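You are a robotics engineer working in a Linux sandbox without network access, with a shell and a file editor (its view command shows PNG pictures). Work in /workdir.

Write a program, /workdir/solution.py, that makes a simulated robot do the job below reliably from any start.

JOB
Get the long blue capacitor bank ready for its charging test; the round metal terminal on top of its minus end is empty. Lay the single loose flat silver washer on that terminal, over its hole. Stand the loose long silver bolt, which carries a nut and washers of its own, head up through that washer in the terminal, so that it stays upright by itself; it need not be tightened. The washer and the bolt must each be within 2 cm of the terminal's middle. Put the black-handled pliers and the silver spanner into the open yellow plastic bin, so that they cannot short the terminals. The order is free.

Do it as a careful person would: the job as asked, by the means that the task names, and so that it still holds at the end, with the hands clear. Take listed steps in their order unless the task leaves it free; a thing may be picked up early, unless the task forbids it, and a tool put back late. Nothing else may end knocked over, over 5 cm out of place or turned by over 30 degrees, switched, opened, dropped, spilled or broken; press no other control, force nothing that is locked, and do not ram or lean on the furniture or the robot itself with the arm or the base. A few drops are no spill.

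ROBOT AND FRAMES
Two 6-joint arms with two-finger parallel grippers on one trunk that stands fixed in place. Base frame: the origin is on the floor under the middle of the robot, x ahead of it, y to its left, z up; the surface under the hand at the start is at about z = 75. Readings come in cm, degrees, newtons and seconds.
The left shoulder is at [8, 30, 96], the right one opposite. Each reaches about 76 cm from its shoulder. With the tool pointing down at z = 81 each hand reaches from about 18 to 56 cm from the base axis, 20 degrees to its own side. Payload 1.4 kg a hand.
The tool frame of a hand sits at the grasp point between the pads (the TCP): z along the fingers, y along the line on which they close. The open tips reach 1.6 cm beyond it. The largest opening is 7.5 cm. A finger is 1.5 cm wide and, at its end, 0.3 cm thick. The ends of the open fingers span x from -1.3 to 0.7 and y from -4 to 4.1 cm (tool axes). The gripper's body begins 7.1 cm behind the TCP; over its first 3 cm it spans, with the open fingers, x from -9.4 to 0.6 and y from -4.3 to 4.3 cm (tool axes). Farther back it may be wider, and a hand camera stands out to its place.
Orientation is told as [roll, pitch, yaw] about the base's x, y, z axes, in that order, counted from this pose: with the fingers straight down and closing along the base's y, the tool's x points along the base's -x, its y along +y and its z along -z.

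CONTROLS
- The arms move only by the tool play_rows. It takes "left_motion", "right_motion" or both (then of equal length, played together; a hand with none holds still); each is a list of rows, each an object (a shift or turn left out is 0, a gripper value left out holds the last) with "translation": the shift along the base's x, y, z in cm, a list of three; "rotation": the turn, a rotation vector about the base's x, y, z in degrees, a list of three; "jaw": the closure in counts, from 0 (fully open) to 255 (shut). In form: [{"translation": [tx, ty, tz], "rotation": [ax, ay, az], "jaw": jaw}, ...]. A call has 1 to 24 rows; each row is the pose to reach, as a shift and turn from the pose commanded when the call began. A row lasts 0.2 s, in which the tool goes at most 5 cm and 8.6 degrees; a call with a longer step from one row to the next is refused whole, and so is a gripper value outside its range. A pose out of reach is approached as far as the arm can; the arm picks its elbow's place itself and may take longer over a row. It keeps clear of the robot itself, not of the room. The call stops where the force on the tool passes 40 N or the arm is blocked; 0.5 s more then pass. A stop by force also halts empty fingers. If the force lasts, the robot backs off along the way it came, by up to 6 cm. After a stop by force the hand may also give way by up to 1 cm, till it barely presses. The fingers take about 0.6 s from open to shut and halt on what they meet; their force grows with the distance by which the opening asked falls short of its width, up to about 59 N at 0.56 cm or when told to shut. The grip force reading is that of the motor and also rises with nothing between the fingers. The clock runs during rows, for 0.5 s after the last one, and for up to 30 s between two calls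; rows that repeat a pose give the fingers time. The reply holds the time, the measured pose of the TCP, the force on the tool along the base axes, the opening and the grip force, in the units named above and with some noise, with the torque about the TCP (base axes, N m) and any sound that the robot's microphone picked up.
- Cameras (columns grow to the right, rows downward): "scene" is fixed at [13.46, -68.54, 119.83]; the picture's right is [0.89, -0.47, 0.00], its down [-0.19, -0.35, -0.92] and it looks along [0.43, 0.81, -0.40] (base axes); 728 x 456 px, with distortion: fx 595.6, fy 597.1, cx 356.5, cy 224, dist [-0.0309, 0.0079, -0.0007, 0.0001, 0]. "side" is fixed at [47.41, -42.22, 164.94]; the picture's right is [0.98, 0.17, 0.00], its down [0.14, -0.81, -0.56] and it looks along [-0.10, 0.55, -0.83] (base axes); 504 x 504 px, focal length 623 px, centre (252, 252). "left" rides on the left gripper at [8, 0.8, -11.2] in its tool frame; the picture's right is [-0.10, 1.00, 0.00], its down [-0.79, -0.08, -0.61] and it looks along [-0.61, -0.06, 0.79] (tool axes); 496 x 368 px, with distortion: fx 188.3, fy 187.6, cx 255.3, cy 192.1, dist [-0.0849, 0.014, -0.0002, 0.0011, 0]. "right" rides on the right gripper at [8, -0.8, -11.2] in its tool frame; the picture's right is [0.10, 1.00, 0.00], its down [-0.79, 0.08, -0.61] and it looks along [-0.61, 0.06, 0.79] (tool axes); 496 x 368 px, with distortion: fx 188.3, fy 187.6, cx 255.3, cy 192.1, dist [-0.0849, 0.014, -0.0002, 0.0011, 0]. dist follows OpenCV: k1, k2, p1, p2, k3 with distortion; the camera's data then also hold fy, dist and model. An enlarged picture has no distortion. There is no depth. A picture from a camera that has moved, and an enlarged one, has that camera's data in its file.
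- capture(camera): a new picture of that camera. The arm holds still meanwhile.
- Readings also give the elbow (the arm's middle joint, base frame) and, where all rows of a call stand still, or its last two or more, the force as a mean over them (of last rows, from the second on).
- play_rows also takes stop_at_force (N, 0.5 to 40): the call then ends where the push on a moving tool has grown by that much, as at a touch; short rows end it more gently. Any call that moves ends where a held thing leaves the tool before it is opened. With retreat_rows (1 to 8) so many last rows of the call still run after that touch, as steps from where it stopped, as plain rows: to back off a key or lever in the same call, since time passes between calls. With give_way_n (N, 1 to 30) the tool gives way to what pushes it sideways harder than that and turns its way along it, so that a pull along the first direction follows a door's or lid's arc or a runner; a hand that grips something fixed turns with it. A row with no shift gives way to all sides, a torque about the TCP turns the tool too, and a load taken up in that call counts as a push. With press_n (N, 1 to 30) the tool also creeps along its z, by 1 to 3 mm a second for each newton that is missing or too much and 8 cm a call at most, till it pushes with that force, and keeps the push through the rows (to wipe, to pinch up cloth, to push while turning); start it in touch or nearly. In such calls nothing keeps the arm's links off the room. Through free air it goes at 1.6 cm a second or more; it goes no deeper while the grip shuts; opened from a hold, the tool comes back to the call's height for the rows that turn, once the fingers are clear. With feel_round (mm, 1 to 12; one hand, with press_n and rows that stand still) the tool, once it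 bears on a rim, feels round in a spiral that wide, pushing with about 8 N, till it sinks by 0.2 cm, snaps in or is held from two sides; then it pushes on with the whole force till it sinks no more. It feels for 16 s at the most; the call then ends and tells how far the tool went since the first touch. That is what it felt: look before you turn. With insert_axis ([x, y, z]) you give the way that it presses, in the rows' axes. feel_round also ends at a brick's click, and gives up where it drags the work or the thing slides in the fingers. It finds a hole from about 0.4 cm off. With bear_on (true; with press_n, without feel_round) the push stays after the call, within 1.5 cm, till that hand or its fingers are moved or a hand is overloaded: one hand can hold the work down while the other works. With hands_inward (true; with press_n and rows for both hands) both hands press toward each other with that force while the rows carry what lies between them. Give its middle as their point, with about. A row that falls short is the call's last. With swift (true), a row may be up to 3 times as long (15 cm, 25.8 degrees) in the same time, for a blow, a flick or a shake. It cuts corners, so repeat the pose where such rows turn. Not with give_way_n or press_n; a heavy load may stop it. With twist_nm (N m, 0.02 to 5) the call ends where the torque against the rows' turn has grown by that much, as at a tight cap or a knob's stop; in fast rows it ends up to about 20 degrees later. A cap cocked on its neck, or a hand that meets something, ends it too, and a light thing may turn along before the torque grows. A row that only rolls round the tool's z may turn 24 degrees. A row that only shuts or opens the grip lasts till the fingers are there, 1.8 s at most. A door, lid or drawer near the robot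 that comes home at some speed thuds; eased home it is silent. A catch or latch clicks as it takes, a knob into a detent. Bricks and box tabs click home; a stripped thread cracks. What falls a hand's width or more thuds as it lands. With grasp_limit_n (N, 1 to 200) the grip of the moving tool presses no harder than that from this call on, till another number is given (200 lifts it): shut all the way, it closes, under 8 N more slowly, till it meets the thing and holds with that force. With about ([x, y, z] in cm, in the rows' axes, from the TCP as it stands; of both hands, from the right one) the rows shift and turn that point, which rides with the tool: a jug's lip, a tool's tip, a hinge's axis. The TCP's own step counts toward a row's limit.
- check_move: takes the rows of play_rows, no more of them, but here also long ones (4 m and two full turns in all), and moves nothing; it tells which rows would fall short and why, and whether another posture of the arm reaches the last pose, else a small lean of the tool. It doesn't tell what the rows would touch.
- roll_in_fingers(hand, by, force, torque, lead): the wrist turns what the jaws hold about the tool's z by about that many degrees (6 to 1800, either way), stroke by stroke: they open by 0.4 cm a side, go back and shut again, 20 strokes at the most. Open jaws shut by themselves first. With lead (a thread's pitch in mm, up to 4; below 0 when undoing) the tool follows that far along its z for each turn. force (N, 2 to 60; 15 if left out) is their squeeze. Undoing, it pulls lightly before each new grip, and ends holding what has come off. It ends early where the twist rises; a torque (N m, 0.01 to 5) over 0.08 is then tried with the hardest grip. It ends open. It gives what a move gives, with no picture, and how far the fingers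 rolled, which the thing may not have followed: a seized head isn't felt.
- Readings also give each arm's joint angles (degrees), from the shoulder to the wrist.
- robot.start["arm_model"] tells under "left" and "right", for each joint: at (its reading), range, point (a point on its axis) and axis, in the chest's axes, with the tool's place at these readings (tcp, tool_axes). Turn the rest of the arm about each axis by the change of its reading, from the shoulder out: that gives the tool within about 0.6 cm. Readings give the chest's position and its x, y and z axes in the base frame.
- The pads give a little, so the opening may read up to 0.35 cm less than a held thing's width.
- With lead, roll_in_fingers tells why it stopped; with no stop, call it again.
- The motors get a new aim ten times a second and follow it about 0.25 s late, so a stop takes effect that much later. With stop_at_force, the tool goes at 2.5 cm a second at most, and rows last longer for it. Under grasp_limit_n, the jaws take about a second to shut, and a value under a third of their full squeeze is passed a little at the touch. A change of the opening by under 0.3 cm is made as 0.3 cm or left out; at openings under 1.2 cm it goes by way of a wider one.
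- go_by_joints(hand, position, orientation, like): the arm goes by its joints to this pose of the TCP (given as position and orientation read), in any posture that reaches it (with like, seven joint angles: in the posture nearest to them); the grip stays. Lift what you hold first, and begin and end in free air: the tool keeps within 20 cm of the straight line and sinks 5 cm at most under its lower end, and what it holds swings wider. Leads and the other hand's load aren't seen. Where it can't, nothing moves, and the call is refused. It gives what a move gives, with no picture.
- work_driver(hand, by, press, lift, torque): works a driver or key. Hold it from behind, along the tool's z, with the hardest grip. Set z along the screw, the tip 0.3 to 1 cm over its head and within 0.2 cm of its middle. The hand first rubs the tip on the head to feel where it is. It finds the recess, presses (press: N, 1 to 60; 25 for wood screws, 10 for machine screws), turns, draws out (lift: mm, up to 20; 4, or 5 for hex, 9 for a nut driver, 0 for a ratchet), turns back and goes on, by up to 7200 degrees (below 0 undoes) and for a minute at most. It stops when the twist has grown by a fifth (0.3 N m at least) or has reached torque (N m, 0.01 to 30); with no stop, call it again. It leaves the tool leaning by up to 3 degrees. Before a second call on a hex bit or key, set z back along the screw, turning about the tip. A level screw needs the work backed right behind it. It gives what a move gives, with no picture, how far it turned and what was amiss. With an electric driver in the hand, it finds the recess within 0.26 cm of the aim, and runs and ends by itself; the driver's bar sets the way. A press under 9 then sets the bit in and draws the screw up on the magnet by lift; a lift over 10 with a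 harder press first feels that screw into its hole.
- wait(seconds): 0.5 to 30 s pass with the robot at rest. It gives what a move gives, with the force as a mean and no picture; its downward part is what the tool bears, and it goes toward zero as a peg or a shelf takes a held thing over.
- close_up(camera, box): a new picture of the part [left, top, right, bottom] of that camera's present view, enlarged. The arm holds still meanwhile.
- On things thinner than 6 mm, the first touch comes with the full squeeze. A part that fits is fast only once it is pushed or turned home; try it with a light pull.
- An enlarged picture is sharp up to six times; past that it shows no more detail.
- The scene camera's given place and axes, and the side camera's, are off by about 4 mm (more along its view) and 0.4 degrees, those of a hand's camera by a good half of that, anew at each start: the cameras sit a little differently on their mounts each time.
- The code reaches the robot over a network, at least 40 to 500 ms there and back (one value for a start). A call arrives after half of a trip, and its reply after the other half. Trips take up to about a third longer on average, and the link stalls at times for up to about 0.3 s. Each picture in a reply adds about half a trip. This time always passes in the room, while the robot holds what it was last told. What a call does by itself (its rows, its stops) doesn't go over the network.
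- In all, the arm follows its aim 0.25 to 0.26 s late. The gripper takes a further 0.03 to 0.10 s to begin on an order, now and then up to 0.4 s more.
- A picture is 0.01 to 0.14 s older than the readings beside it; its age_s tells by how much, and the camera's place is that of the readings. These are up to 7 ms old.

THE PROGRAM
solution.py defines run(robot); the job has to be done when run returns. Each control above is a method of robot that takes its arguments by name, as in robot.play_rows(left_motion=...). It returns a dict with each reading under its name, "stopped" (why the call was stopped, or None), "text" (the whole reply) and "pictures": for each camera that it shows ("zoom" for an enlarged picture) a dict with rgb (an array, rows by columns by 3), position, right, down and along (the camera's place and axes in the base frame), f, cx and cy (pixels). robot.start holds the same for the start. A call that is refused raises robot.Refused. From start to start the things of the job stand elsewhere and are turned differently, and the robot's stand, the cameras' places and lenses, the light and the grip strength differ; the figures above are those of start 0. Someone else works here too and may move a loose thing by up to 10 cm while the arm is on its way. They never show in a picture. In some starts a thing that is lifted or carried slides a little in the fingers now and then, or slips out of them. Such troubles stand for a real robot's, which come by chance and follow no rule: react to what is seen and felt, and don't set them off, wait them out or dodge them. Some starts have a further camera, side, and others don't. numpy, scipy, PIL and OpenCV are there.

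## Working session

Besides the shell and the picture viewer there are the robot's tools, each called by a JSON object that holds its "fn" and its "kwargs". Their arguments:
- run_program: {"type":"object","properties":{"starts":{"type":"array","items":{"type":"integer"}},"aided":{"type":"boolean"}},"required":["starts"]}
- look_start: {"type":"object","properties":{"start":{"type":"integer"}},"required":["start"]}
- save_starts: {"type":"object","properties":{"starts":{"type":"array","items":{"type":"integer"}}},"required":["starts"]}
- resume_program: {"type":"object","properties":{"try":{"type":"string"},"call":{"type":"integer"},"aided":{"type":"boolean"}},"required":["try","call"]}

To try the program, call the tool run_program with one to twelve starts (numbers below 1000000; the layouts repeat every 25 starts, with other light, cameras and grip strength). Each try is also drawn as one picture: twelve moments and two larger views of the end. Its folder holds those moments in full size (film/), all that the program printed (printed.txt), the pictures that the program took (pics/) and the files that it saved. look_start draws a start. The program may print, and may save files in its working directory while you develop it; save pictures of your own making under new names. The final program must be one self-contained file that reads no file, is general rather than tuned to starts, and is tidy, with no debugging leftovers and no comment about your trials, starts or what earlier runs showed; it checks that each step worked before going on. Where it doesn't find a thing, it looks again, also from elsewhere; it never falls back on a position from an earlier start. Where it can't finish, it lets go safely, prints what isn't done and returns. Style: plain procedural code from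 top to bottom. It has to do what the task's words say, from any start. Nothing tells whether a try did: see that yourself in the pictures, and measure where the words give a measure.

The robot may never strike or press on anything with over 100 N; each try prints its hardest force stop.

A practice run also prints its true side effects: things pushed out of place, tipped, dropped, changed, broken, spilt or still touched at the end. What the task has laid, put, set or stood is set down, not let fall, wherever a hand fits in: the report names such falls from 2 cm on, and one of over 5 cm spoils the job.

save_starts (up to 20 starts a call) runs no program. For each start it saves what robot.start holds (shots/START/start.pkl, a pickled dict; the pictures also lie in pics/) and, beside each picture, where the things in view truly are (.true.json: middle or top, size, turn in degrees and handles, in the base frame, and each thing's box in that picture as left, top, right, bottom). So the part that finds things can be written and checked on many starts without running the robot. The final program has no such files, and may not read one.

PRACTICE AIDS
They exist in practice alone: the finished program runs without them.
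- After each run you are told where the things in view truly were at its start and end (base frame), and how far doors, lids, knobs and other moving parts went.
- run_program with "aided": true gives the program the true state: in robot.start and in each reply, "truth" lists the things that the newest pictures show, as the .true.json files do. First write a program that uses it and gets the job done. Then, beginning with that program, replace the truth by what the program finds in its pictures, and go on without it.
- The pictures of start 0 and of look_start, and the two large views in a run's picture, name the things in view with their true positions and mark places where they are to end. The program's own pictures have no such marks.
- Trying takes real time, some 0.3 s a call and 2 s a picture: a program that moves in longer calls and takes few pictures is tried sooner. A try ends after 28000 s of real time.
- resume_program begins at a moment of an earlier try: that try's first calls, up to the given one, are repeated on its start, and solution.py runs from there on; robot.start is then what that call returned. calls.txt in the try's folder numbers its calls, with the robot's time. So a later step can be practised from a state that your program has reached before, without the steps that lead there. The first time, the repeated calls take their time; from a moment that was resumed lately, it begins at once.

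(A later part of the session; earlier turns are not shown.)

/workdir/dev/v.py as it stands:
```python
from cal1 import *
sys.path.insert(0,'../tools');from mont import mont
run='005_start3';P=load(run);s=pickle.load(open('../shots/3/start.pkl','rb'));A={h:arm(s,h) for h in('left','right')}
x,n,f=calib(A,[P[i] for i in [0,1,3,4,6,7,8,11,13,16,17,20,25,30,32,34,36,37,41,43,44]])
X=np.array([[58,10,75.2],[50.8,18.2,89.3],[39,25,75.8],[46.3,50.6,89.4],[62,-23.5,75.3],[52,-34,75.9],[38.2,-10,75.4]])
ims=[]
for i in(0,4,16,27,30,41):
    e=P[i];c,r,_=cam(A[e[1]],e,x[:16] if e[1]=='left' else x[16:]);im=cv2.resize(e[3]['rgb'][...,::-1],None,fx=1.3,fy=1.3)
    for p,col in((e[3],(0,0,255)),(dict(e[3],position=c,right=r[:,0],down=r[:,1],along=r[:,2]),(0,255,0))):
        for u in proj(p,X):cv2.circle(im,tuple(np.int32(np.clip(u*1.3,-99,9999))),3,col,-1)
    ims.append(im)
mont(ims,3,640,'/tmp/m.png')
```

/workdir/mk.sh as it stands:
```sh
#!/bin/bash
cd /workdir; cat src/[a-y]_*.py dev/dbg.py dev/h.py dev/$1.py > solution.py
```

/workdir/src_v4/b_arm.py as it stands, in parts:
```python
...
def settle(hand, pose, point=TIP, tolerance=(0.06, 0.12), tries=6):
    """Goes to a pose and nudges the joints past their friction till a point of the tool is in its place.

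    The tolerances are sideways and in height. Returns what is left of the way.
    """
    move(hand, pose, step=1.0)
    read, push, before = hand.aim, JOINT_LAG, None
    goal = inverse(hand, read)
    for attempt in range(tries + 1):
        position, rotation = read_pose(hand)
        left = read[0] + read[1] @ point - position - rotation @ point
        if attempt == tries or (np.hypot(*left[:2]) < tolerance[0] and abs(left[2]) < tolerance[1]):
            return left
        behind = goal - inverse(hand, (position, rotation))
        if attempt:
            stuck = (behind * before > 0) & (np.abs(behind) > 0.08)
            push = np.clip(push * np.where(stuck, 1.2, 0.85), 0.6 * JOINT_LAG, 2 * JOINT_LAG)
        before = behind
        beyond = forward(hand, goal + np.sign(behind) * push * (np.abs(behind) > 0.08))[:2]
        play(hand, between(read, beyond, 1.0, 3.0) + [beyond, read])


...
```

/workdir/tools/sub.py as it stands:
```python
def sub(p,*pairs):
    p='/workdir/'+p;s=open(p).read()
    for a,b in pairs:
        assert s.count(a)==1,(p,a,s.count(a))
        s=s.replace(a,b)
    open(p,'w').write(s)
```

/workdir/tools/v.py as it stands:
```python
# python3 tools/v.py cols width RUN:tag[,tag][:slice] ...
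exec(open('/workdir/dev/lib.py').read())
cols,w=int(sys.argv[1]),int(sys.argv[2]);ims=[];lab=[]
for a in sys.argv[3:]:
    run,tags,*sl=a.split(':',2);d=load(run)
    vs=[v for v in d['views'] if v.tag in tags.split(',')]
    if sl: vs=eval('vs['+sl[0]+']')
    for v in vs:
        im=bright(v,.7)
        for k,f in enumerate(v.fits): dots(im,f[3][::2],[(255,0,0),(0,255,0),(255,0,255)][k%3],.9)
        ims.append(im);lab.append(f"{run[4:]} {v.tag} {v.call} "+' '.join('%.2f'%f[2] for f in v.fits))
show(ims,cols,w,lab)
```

{"fn": "run_program", "kwargs": {"starts": [259,245,254], "aided": true}}

```text
start 259: the program ran to its end; ended at 459 s after 312 calls; force stops 0; side effects: none; picture: runs/082_start259/film.png
truly, at the start (base frame, cm): washer middle [48.0, 10.0, 75.1], turned -90.0 degrees; supercapacitor bank middle [38.5, 34.9, 82.1], turned -82.0 degrees; minus terminal bolt middle [29.0, 25.0, 78.4], turned -90.0 degrees; pliers middle [31.4, 6.2, 75.6], turned 76.0 degrees; parts bin middle [48.0, -12.0, 81.2], turned -90.0 degrees; spanner middle [30.9, -16.2, 75.4], turned 101.0 degrees; minus terminal nut middle [29.0, 25.0, 76.5], turned to 90.0 degrees (shut 0.0, open 12470.0); marker pen middle [42.0, -34.0, 75.9], turned 7.0 degrees; minus terminal washer middle [29.0, 25.0, 75.8], slid to -0.02 (shut 0.0, open 4.3); pen middle [40.0, -41.0, 75.5], turned -6.0 degrees; glass fuse middle [52.0, -23.5, 75.3], turned -65.0 degrees; plus terminal washer middle [36.3, 50.6, 89.4], slid to -0.0 (shut 0.0, open 2.7); plus spring washer middle [36.3, 50.6, 89.6], slid to 0.03 (shut 0.0, open 2.8); ceramic fuse middle [56.0, -24.7, 75.3], turned -105.0 degrees; plus terminal nut middle [36.3, 50.6, 90.0], turned to 90.0 degrees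 (shut 0.0, open 7862.0); plus terminal bolt middle [36.3, 50.6, 91.1], turned -82.0 degrees
truly, at the end (base frame, cm): washer middle [40.9, 18.3, 89.4], turned -107.0 degrees; supercapacitor bank middle [38.5, 34.9, 82.1], turned -82.0 degrees; minus terminal bolt middle [29.0, 25.0, 78.4], turned -90.0 degrees; pliers middle [31.4, 6.2, 75.6], turned 76.0 degrees; parts bin middle [48.0, -12.0, 81.2], turned -90.0 degrees; spanner middle [30.9, -16.2, 75.4], turned 101.0 degrees; plus terminal bolt middle [36.3, 50.6, 91.1], turned -82.0 degrees; plus terminal nut middle [36.3, 50.6, 90.0], turned to 90.0 degrees (shut 0.0, open 7862.0); plus terminal washer middle [36.3, 50.6, 89.4], slid to -0.0 (shut 0.0, open 2.7); minus terminal nut middle [29.0, 25.0, 76.5], turned to 90.0 degrees (shut 0.0, open 12470.0); minus terminal washer middle [29.0, 25.0, 75.8], slid to -0.02 (shut 0.0, open 4.3); marker pen middle [42.0, -34.0, 75.9], turned 7.0 degrees; pen middle [40.0, -41.0, 75.5], turned -6.0 degrees; adapter minus wire middle [48.0, 36.6, 75.2]; adapter plus wire middle [46.4, 44.0, 75.4]; black meter lead middle [51.6, 32.2, 76.2]
truly, parts that move: minus terminal nut turns from 0 (shut) to 12470 (open) degrees: 90 at the start, 90 to 90 on the way, 90 at the end; minus terminal washer slides from 0 (shut) to 43 (open) mm: -0.2 at the start, -0.2 to -0.2 on the way, -0.2 at the end; plus terminal washer slides from 0 (shut) to 27 (open) mm: -0 at the start, -0 to -0 on the way, -0 at the end; plus spring washer slides from 0 (shut) to 28 (open) mm: 0.3 at the start, 0.3 to 0.3 on the way, 0.3 at the end; plus terminal nut turns from 0 (shut) to 7862 (open) degrees: 90 at the start, 90 to 90 on the way, 90 at the end; pliers handle turns from 0 (shut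) to 34 (open) degrees: 5 at the start, 5 to 5 on the way, 5 at the end; black alligator clip lever turns from 0 (shut) to 38 (open) degrees: -0 at the start, -0 to -0 on the way, -0 at the end; multimeter range dial turns from 0 (shut) to 180 (open) degrees: 54 at the start, 54 to 54 on the way, 54 at the end
FAILED stopped in row 4 (left hand): the held thing left the tool; the commanded pose is now the measured one

start 245: the program ran to its end; ended at 432 s after 316 calls; force stops 0; side effects: none; picture: runs/082_start245/film.png
truly, at the start (base frame, cm): washer middle [58.0, 10.0, 75.1], turned -90.0 degrees; supercapacitor bank middle [48.5, 34.9, 82.1], turned -82.0 degrees; minus terminal bolt middle [39.0, 25.0, 78.4], turned -90.0 degrees; pliers middle [43.8, 10.1, 75.6], turned 81.0 degrees; parts bin middle [58.0, -12.0, 81.2], turned -90.0 degrees; spanner middle [42.2, -13.7, 75.4], turned -93.0 degrees; minus terminal nut middle [39.0, 25.0, 76.5], turned to 90.0 degrees (shut 0.0, open 12470.0); minus terminal washer middle [39.0, 25.0, 75.8], slid to -0.02 (shut 0.0, open 4.3); marker pen middle [52.0, -34.0, 75.9], turned 7.0 degrees; pen middle [50.0, -41.0, 75.5], turned -6.0 degrees; plus terminal washer middle [46.3, 50.6, 89.4], slid to -0.0 (shut 0.0, open 2.7); plus spring washer middle [46.3, 50.6, 89.6], slid to 0.03 (shut 0.0, open 2.8); plus terminal nut middle [46.3, 50.6, 90.0], turned to 90.0 degrees (shut 0.0, open 7862.0); plus terminal bolt middle [46.3, 50.6, 91.1], turned -82.0 degrees; adapter minus wire middle [58.0, 36.6, 75.2]; pliers handle middle [41.7, 10.3, 75.6], turned to 5.0 degrees (shut 0.0, open 34.0)
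truly, at the end (base frame, cm): washer middle [50.9, 18.3, 89.4], turned -97.0 degrees; supercapacitor bank middle [48.5, 34.9, 82.1], turned -82.0 degrees; minus terminal bolt middle [39.0, 25.0, 78.4], turned -90.0 degrees; pliers middle [43.8, 10.1, 75.6], turned 81.0 degrees; parts bin middle [58.0, -12.0, 81.2], turned -90.0 degrees; spanner middle [42.2, -13.7, 75.4], turned -93.0 degrees; minus terminal nut middle [39.0, 25.0, 76.5], turned to 90.0 degrees (shut 0.0, open 12470.0); plus terminal bolt middle [46.3, 50.6, 91.1], turned -82.0 degrees; minus terminal washer middle [39.0, 25.0, 75.8], slid to -0.02 (shut 0.0, open 4.3); plus terminal nut middle [46.3, 50.6, 90.0], turned to 90.0 degrees (shut 0.0, open 7862.0); plus terminal washer middle [46.3, 50.6, 89.4], slid to -0.0 (shut 0.0, open 2.7); pen middle [50.0, -41.0, 75.5], turned -6.0 degrees; marker pen middle [52.0, -34.0, 75.9], turned 7.0 degrees; pliers handle middle [41.7, 10.3, 75.6], turned to 5.0 degrees (shut 0.0, open 34.0); adapter minus wire middle [58.0, 36.6, 75.2]; adapter plus wire middle [56.4, 44.0, 75.4]
truly, parts that move: minus terminal nut turns from 0 (shut) to 12470 (open) degrees: 90 at the start, 90 to 90 on the way, 90 at the end; minus terminal washer slides from 0 (shut) to 43 (open) mm: -0.2 at the start, -0.2 to -0.2 on the way, -0.2 at the end; plus terminal washer slides from 0 (shut) to 27 (open) mm: -0 at the start, -0 to -0 on the way, -0 at the end; plus spring washer slides from 0 (shut) to 28 (open) mm: 0.3 at the start, 0.3 to 0.3 on the way, 0.3 at the end; plus terminal nut turns from 0 (shut) to 7862 (open) degrees: 90 at the start, 90 to 90 on the way, 90 at the end; pliers handle turns from 0 (shut) to 34 (open) degrees: 5 at the start, 5 to 5 on the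 way, 5 at the end; black alligator clip lever turns from 0 (shut) to 38 (open) degrees: -0 at the start, -0 to -0 on the way, -0 at the end; minus spring washer slides from 0 (shut) to 44 (open) mm: 0.3 at the start, 0.3 to 0.3 on the way, 0.3 at the end
FAILED stopped in row 3 (left hand): the held thing left the tool; the commanded pose is now the measured one
FAILED stopped in row 3 (left hand): the held thing left the tool; the commanded pose is now the measured one

start 254: the program ran to its end; ended at 465 s after 329 calls; force stops 0; side effects: none; picture: runs/082_start254/film.png
truly, at the start (base frame, cm): washer middle [53.0, 0.0, 75.1], turned -90.0 degrees; supercapacitor bank middle [43.5, 24.9, 82.1], turned -82.0 degrees; minus terminal bolt middle [34.0, 15.0, 78.4], turned -90.0 degrees; pliers middle [38.8, 0.1, 75.6], turned 81.0 degrees; parts bin middle [53.0, -22.0, 81.2], turned -90.0 degrees; spanner middle [34.3, -20.0, 75.4], turned 75.0 degrees; plus terminal washer middle [41.3, 40.6, 89.4], slid to -0.0 (shut 0.0, open 2.7); plus terminal nut middle [41.3, 40.6, 90.0], turned to 90.0 degrees (shut 0.0, open 7862.0); plus terminal bolt middle [41.3, 40.6, 91.1], turned -82.0 degrees; minus terminal nut middle [34.0, 15.0, 76.5], turned to 90.0 degrees (shut 0.0, open 12470.0); minus terminal washer middle [34.0, 15.0, 75.8], slid to -0.02 (shut 0.0, open 4.3); marker pen middle [47.0, -44.0, 75.9], turned 7.0 degrees; glass fuse middle [57.0, -33.5, 75.3], turned -65.0 degrees; adapter plus wire middle [51.4, 34.0, 75.4]; pen middle [45.0, -51.0, 75.5], turned -6.0 degrees; ceramic fuse middle [61.0, -34.7, 75.3], turned -105.0 degrees
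truly, at the end (base frame, cm): washer middle [45.7, 8.3, 89.4], turned -107.0 degrees; supercapacitor bank middle [43.5, 24.9, 82.1], turned -82.0 degrees; minus terminal bolt middle [34.0, 15.0, 78.4], turned -90.0 degrees; pliers middle [38.8, 0.1, 75.6], turned 81.0 degrees; parts bin middle [53.0, -22.0, 81.2], turned -90.0 degrees; spanner middle [34.3, -20.0, 75.4], turned 75.0 degrees; plus terminal bolt middle [41.3, 40.6, 91.1], turned -82.0 degrees; plus terminal nut middle [41.3, 40.6, 90.0], turned to 90.0 degrees (shut 0.0, open 7862.0); plus terminal washer middle [41.3, 40.6, 89.4], slid to -0.0 (shut 0.0, open 2.7); minus terminal nut middle [34.0, 15.0, 76.5], turned to 90.0 degrees (shut 0.0, open 12470.0); minus terminal washer middle [34.0, 15.0, 75.8], slid to -0.02 (shut 0.0, open 4.3); marker pen middle [47.0, -44.0, 75.9], turned 7.0 degrees; adapter plus wire middle [51.4, 34.0, 75.4]; fan rotor middle [34.6, 62.8, 85.8], turned to -0.0 degrees (shut 0.0, open 360.0); pen middle [45.0, -51.0, 75.5], turned -6.0 degrees; adapter plus wire middle [50.5, 42.3, 75.5]
truly, parts that move: plus terminal washer slides from 0 (shut) to 27 (open) mm: -0 at the start, -0 to -0 on the way, -0 at the end; plus terminal nut turns from 0 (shut) to 7862 (open) degrees: 90 at the start, 90 to 90 on the way, 90 at the end; minus terminal nut turns from 0 (shut) to 12470 (open) degrees: 90 at the start, 90 to 90 on the way, 90 at the end; minus terminal washer slides from 0 (shut) to 43 (open) mm: -0.2 at the start, -0.2 to -0.2 on the way, -0.2 at the end; black alligator clip lever turns from 0 (shut) to 38 (open) degrees: -0 at the start, -0 to -0 on the way, -0 at the end; fan rotor turns from 0 (shut) to 360 (open) degrees: -0 at the start, -0 to -0 on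 the way, -0 at the end; pliers handle turns from 0 (shut) to 34 (open) degrees: 5 at the start, 5 to 5 on the way, 5 at the end; plus spring washer slides from 0 (shut) to 28 (open) mm: 0.3 at the start, 0.3 to 0.3 on the way, 0.3 at the end
FAILED stopped in row 3 (left hand): the held thing left the tool; the commanded pose is now the measured one
```

```bash
cd /workdir && for s in 259 245 254; do echo == $s; grep -B1 "FAILED\|stopped" runs/082_start$s/log.txt | cut -c1-130 | grep -v FAILED; grep "PEEK\|LAID\|MOVED\|seat\|MISS" runs/082_start$s/log.txt | cut -c1-150 ; done
```

```text
== 259
     settle 1 [-0.06  0.   -0.02]
   call 242 play_rows stopped: stopped in row 4 (left hand): the held thing left the tool; the commanded pose is now the measured 
  134 seat 0.49 0.42 [40.83 18.45 89.73] [-0.01 -0.01] [40.9, 18.3, 89.4]
  162 seat 0.48 0.23 [40.88 18.5  89.81] [0.01 0.02] [40.9, 18.3, 89.4]
LAID [ 0.03 -0.05  0.  ] 0
MOVED [ 0.63 -0.05  0.  ] 0
   PEEK 207 w 2.3 0.37 rel [-0.15 -0.03 -0.9 ] [0.43 0.25 0.  ] 0
   PEEK 221 w 2.32 0.52 rel [-0.45  0.07 -0.61] [0.03 0.05 0.  ] 0
  226 seat 0.52 0.23 [40.89 18.64 89.84] [ 0.04 -0.07] [40.9, 18.4, 89.4]
LAID [0.03 0.05 0.  ] 0
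MOVED [ 0.13 -0.65  0.  ] 0
   PEEK 293 w 2.32 0.38 rel [-0.18 -0.05 -0.79] [-0.37 -0.25  0.  ] 1
   PEEK 305 w 2.3 0.44 rel [-0.57  0.07 -0.64] [ 0.03 -0.05  0.  ] 0
  310 seat 0.48 0.28 [40.89 18.45 89.74] [0.01 0.06] [40.9, 18.3, 89.4]
LAID [ 0.03 -0.05  0.  ] 0
== 245
     settle 5 [ 0.04 -0.05  0.04]
   call 221 play_rows stopped: stopped in row 3 (left hand): the held thing left the tool; the commanded pose is now the measured 
--
     settle 5 [-0.01  0.09  0.13]
   call 245 play_rows stopped: stopped in row 3 (left hand): the held thing left the tool; the commanded pose is now the measured 
  89 washer MISS 0.32 [42.57 -6.33 74.95  0.    0.    0.    0.  ] d [-0.09 -0.33 -0.3   0.  ] w 7.49 tip [37.13 -0.33 99.55] [58.0, 10.0, 75.1] -90.0 
  167 seat 0.60 0.34 [50.88 18.45 89.41] [ 0.08 -0.06] [50.8, 18.4, 89.4]
  200 seat 0.52 0.25 [50.94 18.48 89.57] [-0.04  0.05] [50.8, 18.3, 89.4]
LAID [-0.07 -0.05  0.  ] 0
MOVED [ 0.13 -0.35  0.  ] 0
   PEEK 295 w 2.34 0.52 rel [-0.7  0.  -0.4] [-0.07 -0.05  0.  ] 0
   PEEK 309 w 2.34 0.58 rel [-0.91  0.02 -0.43] [ 0.03 -0.05  0.3 ] 0
  314 seat 0.52 0.30 [51.08 18.35 89.48] [-0.04  0.09] [50.9, 18.3, 89.4]
LAID [ 0.03 -0.05  0.  ] 0
== 254
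     settle 2 [ 0.04 -0.01 -0.05]
   call 324 play_rows stopped: stopped in row 3 (left hand): the held thing left the tool; the commanded pose is now the measured 
  140 seat 0.57 0.32 [46.19  8.59 89.3 ] [0.   0.16] [46.0, 8.3, 89.4]
  171 seat 0.53 0.29 [46.08  8.79 89.44] [ 0.06 -0.08] [45.8, 8.4, 89.4]
LAID [-0.07  0.05  0.  ] 0
MOVED [ 0.63 -0.05  0.  ] 0
   PEEK 218 w 2.34 0.32 rel [-0.1   0.05 -0.74] [0.53 0.15 0.  ] 0
   PEEK 232 w 2.37 0.36 rel [-0.82  0.01 -0.5 ] [ 0.13 -0.05  0.  ] 0
  237 seat 0.50 0.28 [46.2   8.69 89.55] [-0.1   0.13] [46.0, 8.3, 89.4]
LAID [ 0.13 -0.05  0.  ] 0
MOVED [-0.37  0.25  0.  ] 0
   PEEK 284 w 2.34 0.39 rel [-0.61  0.03 -0.67] [-0.27 -0.05  0.  ] 0
   PEEK 300 w 2.34 0.43 rel [-0.58 -0.   -0.67] [-0.07  0.05  0.1 ] 0
  305 seat 0.57 0.52 [46.04  8.76 89.41] [ 0.08 -0.06] [45.8, 8.4, 89.4]
LAID [-0.07  0.05  0.  ] 0
```

```bash
cd /workdir && python - <<'EOF'
exec(open('/workdir/tools/sub.py').read())
sub('src/b_arm.py',
('''    The tolerances are sideways and in height. Returns what is left of the way.
''','''    The tolerances are sideways and in height.
'''),
('''    for attempt in range(tries + 1):
''','''    for attempt in range(tries):
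'''),
('''        if attempt == tries or (np.hypot(*left[:2]) < tolerance[0] and abs(left[2]) < tolerance[1]):
            return left
''','''        if np.hypot(*left[:2]) < tolerance[0] and abs(left[2]) < tolerance[1]:
            return
'''))
EOF
./mk.sh g1
```

```text
(no output)
```

{"fn": "run_program", "kwargs": {"starts": [270,278,262,263,264]}}

```text
start 270: the program ran to its end; ended at 800 s after 441 calls; force stops 0; side effects: none; picture: runs/083_start270/film.png
truly, at the start (base frame, cm): washer middle [58.0, 10.0, 75.1], turned -90.0 degrees; supercapacitor bank middle [48.5, 34.9, 82.1], turned -82.0 degrees; minus terminal bolt middle [39.0, 25.0, 78.4], turned -90.0 degrees; pliers middle [43.8, 10.1, 75.6], turned 81.0 degrees; parts bin middle [58.0, -12.0, 81.2], turned -90.0 degrees; spanner middle [42.2, -13.7, 75.4], turned -93.0 degrees; minus terminal nut middle [39.0, 25.0, 76.5], turned to 90.0 degrees (shut 0.0, open 12470.0); minus terminal washer middle [39.0, 25.0, 75.8], slid to -0.02 (shut 0.0, open 4.3); marker pen middle [52.0, -34.0, 75.9], turned 7.0 degrees; pen middle [50.0, -41.0, 75.5], turned -6.0 degrees; plus terminal washer middle [46.3, 50.6, 89.4], slid to -0.0 (shut 0.0, open 2.7); plus spring washer middle [46.3, 50.6, 89.6], slid to 0.03 (shut 0.0, open 2.8); plus terminal nut middle [46.3, 50.6, 90.0], turned to 90.0 degrees (shut 0.0, open 7862.0); plus terminal bolt middle [46.3, 50.6, 91.1], turned -82.0 degrees; adapter minus wire middle [58.0, 36.6, 75.2]; pliers handle middle [41.7, 10.3, 75.6], turned to 5.0 degrees (shut 0.0, open 34.0)
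truly, at the end (base frame, cm): washer middle [50.9, 18.3, 89.4], turned -89.0 degrees; supercapacitor bank middle [48.5, 34.9, 82.1], turned -82.0 degrees; minus terminal bolt middle [50.8, 18.3, 92.5], turned 21.0 degrees; pliers middle [57.5, -12.0, 76.3], turned 3.0 degrees; parts bin middle [58.0, -12.0, 81.2], turned -90.0 degrees; spanner middle [57.1, -14.3, 75.8], turned 174.0 degrees; plus terminal bolt middle [46.3, 50.6, 91.1], turned -82.0 degrees; plus terminal nut middle [46.3, 50.6, 90.0], turned to 90.0 degrees (shut 0.0, open 7862.0); minus terminal nut middle [50.8, 18.3, 90.6], turned to 90.0 degrees (shut 0.0, open 12470.0); minus spring washer middle [50.8, 18.3, 90.1], slid to 0.03 (shut 0.0, open 4.4); minus terminal washer middle [50.8, 18.3, 89.9], slid to -0.02 (shut 0.0, open 4.3); plus terminal washer middle [46.3, 50.6, 89.4], slid to -0.0 (shut 0.0, open 2.7); pen middle [50.0, -41.0, 75.5], turned -6.0 degrees; marker pen middle [52.0, -34.0, 75.9], turned 7.0 degrees; adapter minus wire middle [58.0, 36.6, 75.2]; adapter plus wire middle [56.4, 44.0, 75.4]
truly, parts that move: minus terminal nut turns from 0 (shut) to 12470 (open) degrees: 90 at the start, 90 to 90 on the way, 90 at the end; minus terminal washer slides from 0 (shut) to 43 (open) mm: -0.2 at the start, -0.2 to -0.2 on the way, -0.2 at the end; plus terminal washer slides from 0 (shut) to 27 (open) mm: -0 at the start, -0 to -0 on the way, -0 at the end; plus spring washer slides from 0 (shut) to 28 (open) mm: 0.3 at the start, 0.3 to 0.3 on the way, 0.3 at the end; plus terminal nut turns from 0 (shut) to 7862 (open) degrees: 90 at the start, 90 to 90 on the way, 90 at the end; pliers handle turns from 0 (shut) to 34 (open) degrees: 5 at the start, -0 to 5 on the way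, 0.2 at the end; black alligator clip lever turns from 0 (shut) to 38 (open) degrees: -0 at the start, -0 to -0 on the way, -0 at the end; minus spring washer slides from 0 (shut) to 44 (open) mm: 0.3 at the start, 0.3 to 0.3 on the way, 0.3 at the end
The job is done.

start 278: the program ran to its end; ended at 785 s after 409 calls; force stops 0; side effects: none; picture: runs/083_start278/film.png
truly, at the start (base frame, cm): washer middle [58.0, 10.0, 75.1], turned -90.0 degrees; supercapacitor bank middle [48.5, 34.9, 82.1], turned -82.0 degrees; minus terminal bolt middle [39.0, 25.0, 78.4], turned -90.0 degrees; pliers middle [43.8, 10.1, 75.6], turned 81.0 degrees; parts bin middle [58.0, -12.0, 81.2], turned -90.0 degrees; spanner middle [38.2, -10.0, 75.4], turned 83.0 degrees; minus terminal nut middle [39.0, 25.0, 76.5], turned to 90.0 degrees (shut 0.0, open 12470.0); minus terminal washer middle [39.0, 25.0, 75.8], slid to -0.02 (shut 0.0, open 4.3); marker pen middle [52.0, -34.0, 75.9], turned 7.0 degrees; pen middle [50.0, -41.0, 75.5], turned -6.0 degrees; plus terminal washer middle [46.3, 50.6, 89.4], slid to -0.0 (shut 0.0, open 2.7); plus spring washer middle [46.3, 50.6, 89.6], slid to 0.03 (shut 0.0, open 2.8); plus terminal nut middle [46.3, 50.6, 90.0], turned to 90.0 degrees (shut 0.0, open 7862.0); plus terminal bolt middle [46.3, 50.6, 91.1], turned -82.0 degrees; adapter minus wire middle [58.0, 36.6, 75.2]; pliers handle middle [41.7, 10.3, 75.6], turned to 5.0 degrees (shut 0.0, open 34.0)
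truly, at the end (base frame, cm): washer middle [50.9, 18.4, 89.4], turned -93.0 degrees; supercapacitor bank middle [48.5, 34.9, 82.1], turned -82.0 degrees; minus terminal bolt middle [50.9, 18.3, 92.5], turned 30.0 degrees; pliers middle [57.1, -12.0, 76.5], turned 3.0 degrees; parts bin middle [58.0, -12.0, 81.2], turned -90.0 degrees; spanner middle [58.0, -14.3, 75.8], turned -5.0 degrees; plus terminal bolt middle [46.3, 50.6, 91.1], turned -82.0 degrees; plus terminal nut middle [46.3, 50.6, 90.0], turned to 90.0 degrees (shut 0.0, open 7862.0); minus terminal nut middle [50.9, 18.3, 90.6], turned to 90.0 degrees (shut 0.0, open 12470.0); plus terminal washer middle [46.3, 50.6, 89.4], slid to -0.0 (shut 0.0, open 2.7); minus spring washer middle [50.9, 18.3, 90.1], slid to 0.03 (shut 0.0, open 4.4); minus terminal washer middle [50.9, 18.3, 89.9], slid to -0.02 (shut 0.0, open 4.3); pen middle [50.0, -41.0, 75.5], turned -6.0 degrees; marker pen middle [52.0, -34.0, 75.9], turned 7.0 degrees; adapter minus wire middle [58.0, 36.6, 75.2]; adapter plus wire middle [56.4, 44.0, 75.4]
truly, parts that move: minus terminal nut turns from 0 (shut) to 12470 (open) degrees: 90 at the start, 90 to 90 on the way, 90 at the end; minus terminal washer slides from 0 (shut) to 43 (open) mm: -0.2 at the start, -0.2 to -0.2 on the way, -0.2 at the end; plus terminal washer slides from 0 (shut) to 27 (open) mm: -0 at the start, -0 to -0 on the way, -0 at the end; plus spring washer slides from 0 (shut) to 28 (open) mm: 0.3 at the start, 0.3 to 0.3 on the way, 0.3 at the end; plus terminal nut turns from 0 (shut) to 7862 (open) degrees: 90 at the start, 90 to 90 on the way, 90 at the end; pliers handle turns from 0 (shut) to 34 (open) degrees: 5 at the start, -0 to 5 on the way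, 0.4 at the end; black alligator clip lever turns from 0 (shut) to 38 (open) degrees: -0 at the start, -0 to -0 on the way, -0 at the end; multimeter range dial turns from 0 (shut) to 180 (open) degrees: 54 at the start, 54 to 54 on the way, 54 at the end
The job is done.

start 262: the program ran to its end; ended at 672 s after 384 calls; force stops 0; side effects: none; picture: runs/083_start262/film.png
truly, at the start (base frame, cm): washer middle [48.0, 10.0, 75.1], turned -90.0 degrees; supercapacitor bank middle [38.5, 34.9, 82.1], turned -82.0 degrees; minus terminal bolt middle [29.0, 25.0, 78.4], turned -90.0 degrees; pliers middle [33.8, 10.1, 75.6], turned 81.0 degrees; parts bin middle [48.0, -12.0, 81.2], turned -90.0 degrees; spanner middle [29.9, -18.2, 75.4], turned -87.0 degrees; minus terminal nut middle [29.0, 25.0, 76.5], turned to 90.0 degrees (shut 0.0, open 12470.0); marker pen middle [42.0, -34.0, 75.9], turned 7.0 degrees; minus terminal washer middle [29.0, 25.0, 75.8], slid to -0.02 (shut 0.0, open 4.3); pen middle [40.0, -41.0, 75.5], turned -6.0 degrees; glass fuse middle [52.0, -23.5, 75.3], turned -65.0 degrees; unmarked bare wire end middle [43.9, 25.4, 75.1], turned -90.0 degrees; plus terminal washer middle [36.3, 50.6, 89.4], slid to -0.0 (shut 0.0, open 2.7); ceramic fuse middle [56.0, -24.7, 75.3], turned -105.0 degrees; plus spring washer middle [36.3, 50.6, 89.6], slid to 0.03 (shut 0.0, open 2.8); plus terminal nut middle [36.3, 50.6, 90.0], turned to 90.0 degrees (shut 0.0, open 7862.0)
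truly, at the end (base frame, cm): washer middle [40.8, 18.4, 89.4], turned -102.0 degrees; supercapacitor bank middle [38.5, 34.9, 82.1], turned -82.0 degrees; minus terminal bolt middle [40.8, 18.3, 92.5], turned 111.0 degrees; pliers middle [47.9, -11.7, 76.3], turned 2.0 degrees; parts bin middle [48.0, -11.8, 81.2], turned -90.0 degrees; spanner middle [47.6, -14.2, 75.8], turned 175.0 degrees; minus terminal nut middle [40.8, 18.3, 90.6], turned to 90.0 degrees (shut 0.0, open 12470.0); minus spring washer middle [40.8, 18.3, 90.1], slid to 0.03 (shut 0.0, open 4.4); minus terminal washer middle [40.8, 18.3, 89.9], slid to -0.02 (shut 0.0, open 4.3); plus terminal bolt middle [36.3, 50.6, 91.1], turned -82.0 degrees; plus terminal nut middle [36.3, 50.6, 90.0], turned to 90.0 degrees (shut 0.0, open 7862.0); plus terminal washer middle [36.3, 50.6, 89.4], slid to -0.0 (shut 0.0, open 2.7); marker pen middle [42.0, -34.0, 75.9], turned 7.0 degrees; pen middle [40.0, -41.0, 75.5], turned -6.0 degrees; unmarked bare wire end middle [43.9, 25.4, 75.1], turned -90.0 degrees; adapter minus wire middle [48.0, 36.6, 75.2]
truly, parts that move: minus terminal nut turns from 0 (shut) to 12470 (open) degrees: 90 at the start, 90 to 90 on the way, 90 at the end; minus terminal washer slides from 0 (shut) to 43 (open) mm: -0.2 at the start, -0.2 to -0.2 on the way, -0.2 at the end; plus terminal washer slides from 0 (shut) to 27 (open) mm: -0 at the start, -0 to -0 on the way, -0 at the end; plus spring washer slides from 0 (shut) to 28 (open) mm: 0.3 at the start, 0.3 to 0.3 on the way, 0.3 at the end; plus terminal nut turns from 0 (shut) to 7862 (open) degrees: 90 at the start, 90 to 90 on the way, 90 at the end; pliers handle turns from 0 (shut) to 34 (open) degrees: 5 at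 the start, -0 to 5 on the way, 0.3 at the end; black alligator clip lever turns from 0 (shut) to 38 (open) degrees: -0 at the start, -0 to -0 on the way, -0 at the end; multimeter range dial turns from 0 (shut) to 180 (open) degrees: 54 at the start, 54 to 54 on the way, 54 at the end
The job is done.

start 263: the program ran to its end; ended at 878 s after 520 calls; force stops 0; side effects: none; picture: runs/083_start263/film.png
truly, at the start (base frame, cm): washer middle [48.0, 5.0, 75.1], turned -90.0 degrees; supercapacitor bank middle [38.5, 29.9, 82.1], turned -82.0 degrees; minus terminal bolt middle [29.0, 20.0, 78.4], turned -90.0 degrees; pliers middle [33.8, 5.1, 75.6], turned 81.0 degrees; parts bin middle [46.5, -17.3, 81.2], turned -92.0 degrees; spanner middle [29.6, -17.5, 75.4], turned -88.0 degrees; marker pen middle [42.0, -39.0, 75.9], turned 7.0 degrees; minus terminal nut middle [29.0, 20.0, 76.5], turned to 90.0 degrees (shut 0.0, open 12470.0); minus terminal washer middle [29.0, 20.0, 75.8], slid to -0.02 (shut 0.0, open 4.3); plus terminal washer middle [36.3, 45.6, 89.4], slid to -0.0 (shut 0.0, open 2.7); plus spring washer middle [36.3, 45.6, 89.6], slid to 0.03 (shut 0.0, open 2.8); plus terminal nut middle [36.3, 45.6, 90.0], turned to 90.0 degrees (shut 0.0, open 7862.0); plus terminal bolt middle [36.3, 45.6, 91.1], turned -82.0 degrees; glass fuse middle [52.0, -28.5, 75.3], turned -65.0 degrees; pen middle [40.0, -46.0, 75.5], turned -6.0 degrees; ceramic fuse middle [56.0, -29.7, 75.3], turned -105.0 degrees
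truly, at the end (base frame, cm): washer middle [40.9, 13.4, 89.4], turned -101.0 degrees; supercapacitor bank middle [38.5, 29.9, 82.1], turned -82.0 degrees; minus terminal bolt middle [40.9, 13.3, 92.4], turned 16.0 degrees; pliers middle [46.5, -17.1, 76.3], turned -1.0 degrees; parts bin middle [46.5, -17.2, 81.2], turned -91.0 degrees; spanner middle [45.9, -18.8, 75.8], turned 180.0 degrees; plus terminal bolt middle [36.3, 45.6, 91.1], turned -82.0 degrees; plus terminal nut middle [36.3, 45.6, 90.0], turned to 90.0 degrees (shut 0.0, open 7862.0); plus terminal washer middle [36.3, 45.6, 89.4], slid to -0.0 (shut 0.0, open 2.7); minus terminal nut middle [40.9, 13.3, 90.5], turned to 90.0 degrees (shut 0.0, open 12470.0); minus spring washer middle [40.9, 13.3, 90.1], slid to 0.03 (shut 0.0, open 4.4); minus terminal washer middle [40.9, 13.3, 89.9], slid to -0.02 (shut 0.0, open 4.3); marker pen middle [42.0, -39.0, 75.9], turned 7.0 degrees; pen middle [40.0, -46.0, 75.5], turned -6.0 degrees; adapter plus wire middle [46.4, 39.0, 75.4]; adapter minus wire middle [48.0, 31.6, 75.2]
truly, parts that move: minus terminal nut turns from 0 (shut) to 12470 (open) degrees: 90 at the start, 90 to 90 on the way, 90 at the end; minus terminal washer slides from 0 (shut) to 43 (open) mm: -0.2 at the start, -0.2 to -0.2 on the way, -0.2 at the end; plus terminal washer slides from 0 (shut) to 27 (open) mm: -0 at the start, -0 to -0 on the way, -0 at the end; plus spring washer slides from 0 (shut) to 28 (open) mm: 0.3 at the start, 0.3 to 0.3 on the way, 0.3 at the end; plus terminal nut turns from 0 (shut) to 7862 (open) degrees: 90 at the start, 90 to 90 on the way, 90 at the end; pliers handle turns from 0 (shut) to 34 (open) degrees: 5 at the start, -0 to 5 on the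 way, -0 at the end; black alligator clip lever turns from 0 (shut) to 38 (open) degrees: -0 at the start, -0 to -0 on the way, -0 at the end; multimeter range dial turns from 0 (shut) to 180 (open) degrees: 54 at the start, 54 to 54 on the way, 54 at the end
Setback with the bolt: the bolt's head is not in the fingers.
The job is done.

start 264: the program ran to its end; ended at 717 s after 382 calls; force stops 0; side effects: none; picture: runs/083_start264/film.png
truly, at the start (base frame, cm): washer middle [53.0, 5.0, 75.1], turned -90.0 degrees; supercapacitor bank middle [43.5, 29.9, 82.1], turned -82.0 degrees; minus terminal bolt middle [34.0, 20.0, 78.4], turned -90.0 degrees; pliers middle [38.8, 5.1, 75.6], turned 81.0 degrees; parts bin middle [52.9, -14.7, 81.2], turned -96.0 degrees; spanner middle [36.0, -14.0, 75.4], turned -90.0 degrees; minus terminal nut middle [34.0, 20.0, 76.5], turned to 90.0 degrees (shut 0.0, open 12470.0); minus terminal washer middle [34.0, 20.0, 75.8], slid to -0.02 (shut 0.0, open 4.3); marker pen middle [47.0, -39.0, 75.9], turned 7.0 degrees; plus terminal washer middle [41.3, 45.6, 89.4], slid to -0.0 (shut 0.0, open 2.7); plus spring washer middle [41.3, 45.6, 89.6], slid to 0.03 (shut 0.0, open 2.8); plus terminal nut middle [41.3, 45.6, 90.0], turned to 90.0 degrees (shut 0.0, open 7862.0); plus terminal bolt middle [41.3, 45.6, 91.1], turned -82.0 degrees; pen middle [45.0, -46.0, 75.5], turned -6.0 degrees; glass fuse middle [57.0, -28.5, 75.3], turned -65.0 degrees; unmarked bare wire end middle [48.9, 20.4, 75.1], turned -90.0 degrees
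truly, at the end (base frame, cm): washer middle [46.1, 13.5, 89.4], turned -87.0 degrees; supercapacitor bank middle [43.5, 29.9, 82.1], turned -82.0 degrees; minus terminal bolt middle [45.9, 13.3, 92.5], turned 97.0 degrees; pliers middle [53.0, -14.5, 76.3], turned -3.0 degrees; parts bin middle [52.9, -14.6, 81.2], turned -96.0 degrees; spanner middle [52.4, -16.9, 75.8], turned 170.0 degrees; plus terminal bolt middle [41.3, 45.6, 91.1], turned -82.0 degrees; plus terminal nut middle [41.3, 45.6, 90.0], turned to 90.0 degrees (shut 0.0, open 7862.0); plus spring washer middle [41.3, 45.6, 89.6], slid to 0.03 (shut 0.0, open 2.8); plus terminal washer middle [41.3, 45.6, 89.4], slid to -0.0 (shut 0.0, open 2.7); minus terminal nut middle [45.9, 13.3, 90.6], turned to 90.0 degrees (shut 0.0, open 12470.0); minus spring washer middle [45.9, 13.3, 90.1], slid to 0.03 (shut 0.0, open 4.4); minus terminal washer middle [45.9, 13.3, 89.9], slid to -0.02 (shut 0.0, open 4.3); marker pen middle [47.0, -39.0, 75.9], turned 7.0 degrees; pen middle [45.0, -46.0, 75.5], turned -6.0 degrees; adapter plus wire middle [51.4, 39.0, 75.4]
truly, parts that move: minus terminal nut turns from 0 (shut) to 12470 (open) degrees: 90 at the start, 90 to 90 on the way, 90 at the end; minus terminal washer slides from 0 (shut) to 43 (open) mm: -0.2 at the start, -0.2 to -0.2 on the way, -0.2 at the end; plus terminal washer slides from 0 (shut) to 27 (open) mm: -0 at the start, -0 to -0 on the way, -0 at the end; plus spring washer slides from 0 (shut) to 28 (open) mm: 0.3 at the start, 0.3 to 0.3 on the way, 0.3 at the end; plus terminal nut turns from 0 (shut) to 7862 (open) degrees: 90 at the start, 90 to 90 on the way, 90 at the end; pliers handle turns from 0 (shut) to 34 (open) degrees: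 5 at the start, -0 to 5 on the way, 0.3 at the end; black alligator clip lever turns from 0 (shut) to 38 (open) degrees: -0 at the start, -0 to -0 on the way, -0 at the end; minus spring washer slides from 0 (shut) to 44 (open) mm: 0.3 at the start, 0.3 to 0.3 on the way, 0.3 at the end
The job is done.
```

```bash
cd /workdir; for s in 270 278 262 263 264; do echo == $s; grep "HOLDS\|seat\|MISS\|Setback\|GRIP" runs/083_start$s/log.txt | cut -c1-120 | uniq; done; echo; grep -A28 "HOLDS" runs/083_start263/log.txt | grep -v "settle" | cut -c1-140 | head -24
```

```text
== 270
  189 washer MISS 0.05 [44.25 -6.44 75.55  0.    0.    0.    0.  ] d [ 1.58 -0.44  0.3   0.  ] w 7.49 tip [36.87 -0.51 9
  192 washer MISS 0.17 [ 65.85 -24.14  74.86   0.     0.     0.     0.  ] d [-0.15  0.86 -0.39  0.  ] w 7.49 tip [ 37.37
  201 washer MISS 0.11 [61.44 17.23 75.5   0.    0.    0.    0.  ] d [-0.56 -2.27  0.25  0.  ] w 7.49 tip [52.71 25.22 9
GRIP [-0.37  0.02 -0.16] 0.16
GRIP [-0.29 -0.01 -0.17] 0.17
  284 seat 0.65 0.42 [51.08 18.34 89.43] [-0.03  0.14] None
  314 seat 0.50 0.28 [51.14 18.38 89.41] [-0.02  0.03] None
  351 seat 0.57 0.39 [51.05 18.22 89.45] [-0.04 -0.01] None
HOLDS True [ 0.02 -0.01 -0.02] [0.11 0.02 0.07]
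== 278
  189 washer MISS 0.07 [37.44 -2.99 75.1   0.    0.    0.    0.  ] d [-1.73 -0.49 -0.15  0.  ] w 7.5 tip [33.69  2.73 99
  192 washer MISS 0.17 [ 66.56 -23.73  74.94   0.     0.     0.     0.  ] d [ 0.23  1.11 -0.31  0.  ] w 7.5 tip [ 37.52 
  201 washer MISS 0.10 [62.12 17.37 75.21  0.    0.    0.    0.  ] d [-1.38 -2.3  -0.04  0.  ] w 7.5 tip [52.36 24.5  99
GRIP [-0.26  0.08 -0.18] 0.18
  254 seat 0.65 0.52 [51.3  18.43 89.3 ] [-0.05  0.04] None
  285 seat 0.55 0.43 [51.56 18.47 89.76] [-0.03 -0.04] None
  324 seat 0.59 0.29 [51.36 18.38 89.52] [-0.01 -0.03] None
HOLDS True [ 0.23  0.18 -0.  ] [0.31 0.24 0.03]
== 262
GRIP [ 0.01  0.03 -0.28] 0.24
  234 seat 0.60 0.46 [41.07 18.45 89.34] [-0.13 -0.06] None
  263 seat 0.55 0.25 [40.87 18.61 89.43] [ 0.01 -0.05] None
  299 seat 0.55 0.24 [40.83 18.37 89.39] [ 0.04 -0.03] None
HOLDS True [ 0.02  0.08 -0.  ] [0.15 0.14 0.19]
== 263
GRIP [-0.26 -0.02 -0.27] 0.27
  235 seat 0.64 0.57 [40.97 13.6  89.66] [-0.07 -0.13] None
  264 seat 0.55 0.23 [40.9  13.66 89.74] [ 0.02 -0.07] None
  306 seat 0.60 0.44 [40.89 13.48 89.68] [-0.02 -0.03] None
HOLDS True [0.04 0.02 0.06] [0.03 0.06 0.01]
Setback with the bolt: the bolt's head is not in the fingers.
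HOLDS True [ 0.01  0.01 -0.18] [0.05 0.22 0.08]
== 264
GRIP [-0.33 -0.01 -0.23] 0.23
  229 seat 0.60 0.56 [46.04 13.4  89.5 ] [-0.09  0.04] None
  259 seat 0.51 0.28 [45.95 13.52 89.66] [-0.02  0.  ] None
  298 seat 0.55 0.38 [45.97 13.32 89.63] [-0.01  0.02] None
HOLDS True [-0.01 -0.38 -0.08] [-0.05 -0.03 -0.07]

HOLDS True [0.04 0.02 0.06] [0.03 0.06 0.01]
Setback with the bolt: the bolt's head is not in the fingers.
matches [786, 703]
bank [ 38.42  30.1   75.     0.     0.   278.     0.  ] bin [ 46.17 -17.37  74.91   0.     0.   178.47   0.  ]
  449 bolt ok   0.54 [40.72 13.5  89.43  0.01  0.01 -7.99  0.  ] d [-0.15 -0.01 -0.    0.  ] w 7.49 tip [ 39.26  14.52 100.16]
  plan [  0.  -21.1  10.3   0.    0.    0.    0.    0.    1.9   0.    0. ] 1.2
  453 bolt ok   0.53 [40.83 13.45 89.29  0.01  0.01 -7.99  0.  ] d [ 0.11 -0.06 -0.14  0.  ] w 3.25 tip [40.45 13.94 99.68]
  458 bolt ok   0.55 [40.89 13.45 89.24  0.01  0.   -7.99  0.  ] d [ 0.06  0.   -0.05  0.  ] w 3.25 tip [40.47 13.75 96.11]
  464 bolt ok   0.54 [40.81 13.44 89.26  0.02  0.   -7.99  0.  ] d [-0.08 -0.01  0.02  0.  ] w 3.25 tip [40.63 13.7  94.44]
  473 bolt held 0.55 0.56 [40.86 13.46 89.25  0.01  0.   -7.99  0.  ] w 1.58 in [ 0.99 -0.    6.75]
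  479 bolt held 0.49 0.49 [ 40.93  13.66  89.51   0.02   0.03 -67.21   0.  ] w 1.58 in [1.11 0.04 6.45]
HOLDS True [ 0.01  0.01 -0.18] [0.05 0.22 0.08]
  518 bolt ok   0.57 [ 40.9   13.59  89.37   0.02   0.02 -67.21   0.  ] d [-0.03 -0.07 -0.14  0.  ] w 3.23 tip [41.04 14.06 99.2 ]
checkpoint bolt call 520
The job is done.
```

```bash
cd /workdir && grep -B7 -A12 -m1 "HOLDS" runs/083_start263/log.txt | cut -c1-140; grep -h -B1 "HOLDS" runs/083_start2*/log.txt | grep held | cut -c1-140
```

```text
  plan [ 0.   0.   0.  51.4  0.   0. ] 1.1
  304 bolt held 0.57 0.56 [42.06 12.92 92.21 -0.    0.01 51.06  0.  ] w 1.6 in [ 1.01 -0.17  7.67]
  306 seat 0.60 0.44 [40.89 13.48 89.68] [-0.02 -0.03] None
  plan [ 0.   0.   0.  51.1  0.   0. ] 1.3
     settle 7 None
  317 bolt held 0.55 0.55 [40.84 13.48 89.49  0.01  0.01 51.2   0.  ] w 1.6 in [ 1.13 -0.2   7.51]
  324 bolt held 0.51 0.50 [40.87 13.51 89.44  0.02  0.01 -7.99  0.  ] w 1.6 in [ 1.12 -0.19  7.56]
HOLDS True [0.04 0.02 0.06] [0.03 0.06 0.01]
     settle 2 None
     settle 2 None
     settle 2 None
     settle 2 None
     settle 2 None
Setback with the bolt: the bolt's head is not in the fingers.
matches [786, 703]
bank [ 38.42  30.1   75.     0.     0.   278.     0.  ] bin [ 46.17 -17.37  74.91   0.     0.   178.47   0.  ]
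  449 bolt ok   0.54 [40.72 13.5  89.43  0.01  0.01 -7.99  0.  ] d [-0.15 -0.01 -0.    0.  ] w 7.49 tip [ 39.26  14.52 100.16]
  plan [  0.  -21.1  10.3   0.    0.    0.    0.    0.    1.9   0.    0. ] 1.2
  453 bolt ok   0.53 [40.83 13.45 89.29  0.01  0.01 -7.99  0.  ] d [ 0.11 -0.06 -0.14  0.  ] w 3.25 tip [40.45 13.94 99.68]
     settle 3 None
  313 bolt held 0.45 0.45 [40.73 18.5  89.33  0.02  0.01 11.5   0.  ] w 1.61 in [ 1.23 -0.06  6.37]
  324 bolt held 0.51 0.50 [40.87 13.51 89.44  0.02  0.01 -7.99  0.  ] w 1.6 in [ 1.12 -0.19  7.56]
  479 bolt held 0.49 0.49 [ 40.93  13.66  89.51   0.02   0.03 -67.21   0.  ] w 1.58 in [1.11 0.04 6.45]
  314 bolt held 0.45 0.45 [46.   13.3  89.31  0.    0.01 -1.48  0.  ] w 1.6 in [ 1.06 -0.03  6.49]
  368 bolt held 0.56 0.56 [ 50.9   18.24  89.28   0.02   0.   -70.07   0.  ] w 1.63 in [ 1.93 -0.05  6.27]
  337 bolt held 0.43 0.43 [ 51.05  18.59  89.3    0.01  -0.   -63.98   0.  ] w 1.6 in [ 2.33 -0.13  6.15]
```

```bash
cd /workdir && grep "bolt" runs/083_start263/log.txt | cut -c1-150 | head -10; python3 tools/v.py 5 300 083_start263:bolt:2:7
```

```text
  269 bolt ok   0.58 [28.86 19.98 74.89  0.01  0.    0.    0.  ] d [-0.14 -0.19 -0.11  0.  ] w 7.47 tip [26.52 21.27 99.31]
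  273 bolt ok   0.59 [28.86 19.97 75.01  0.02  0.01  0.    0.  ] d [-0.   -0.01  0.12  0.  ] w 3.23 tip [29.18 20.43 85.32]
  279 bolt ok   0.64 [28.91 19.91 74.96  0.01  0.    0.    0.  ] d [ 0.05 -0.06 -0.06  0.  ] w 3.23 tip [28.78 20.45 81.81]
  288 bolt ok   0.64 [28.93 19.94 74.99  0.01  0.    0.    0.  ] d [0.02 0.03 0.04 0.  ] w 3.23 tip [29.05 20.35 80.14]
  296 bolt held 0.62 0.63 [28.91 19.86 74.92  0.02 -0.   -0.    0.  ] w 1.6 in [ 0.88 -0.01  6.73]
  300 bolt held 0.62 0.62 [28.75 19.88 76.84  0.05  0.    0.07  0.  ] w 1.6 in [ 1.05 -0.16  7.78]
  304 bolt held 0.57 0.56 [42.06 12.92 92.21 -0.    0.01 51.06  0.  ] w 1.6 in [ 1.01 -0.17  7.67]
  317 bolt held 0.55 0.55 [40.84 13.48 89.49  0.01  0.01 51.2   0.  ] w 1.6 in [ 1.13 -0.2   7.51]
  324 bolt held 0.51 0.50 [40.87 13.51 89.44  0.02  0.01 -7.99  0.  ] w 1.6 in [ 1.12 -0.19  7.56]
Setback with the bolt: the bolt's head is not in the fingers.
```

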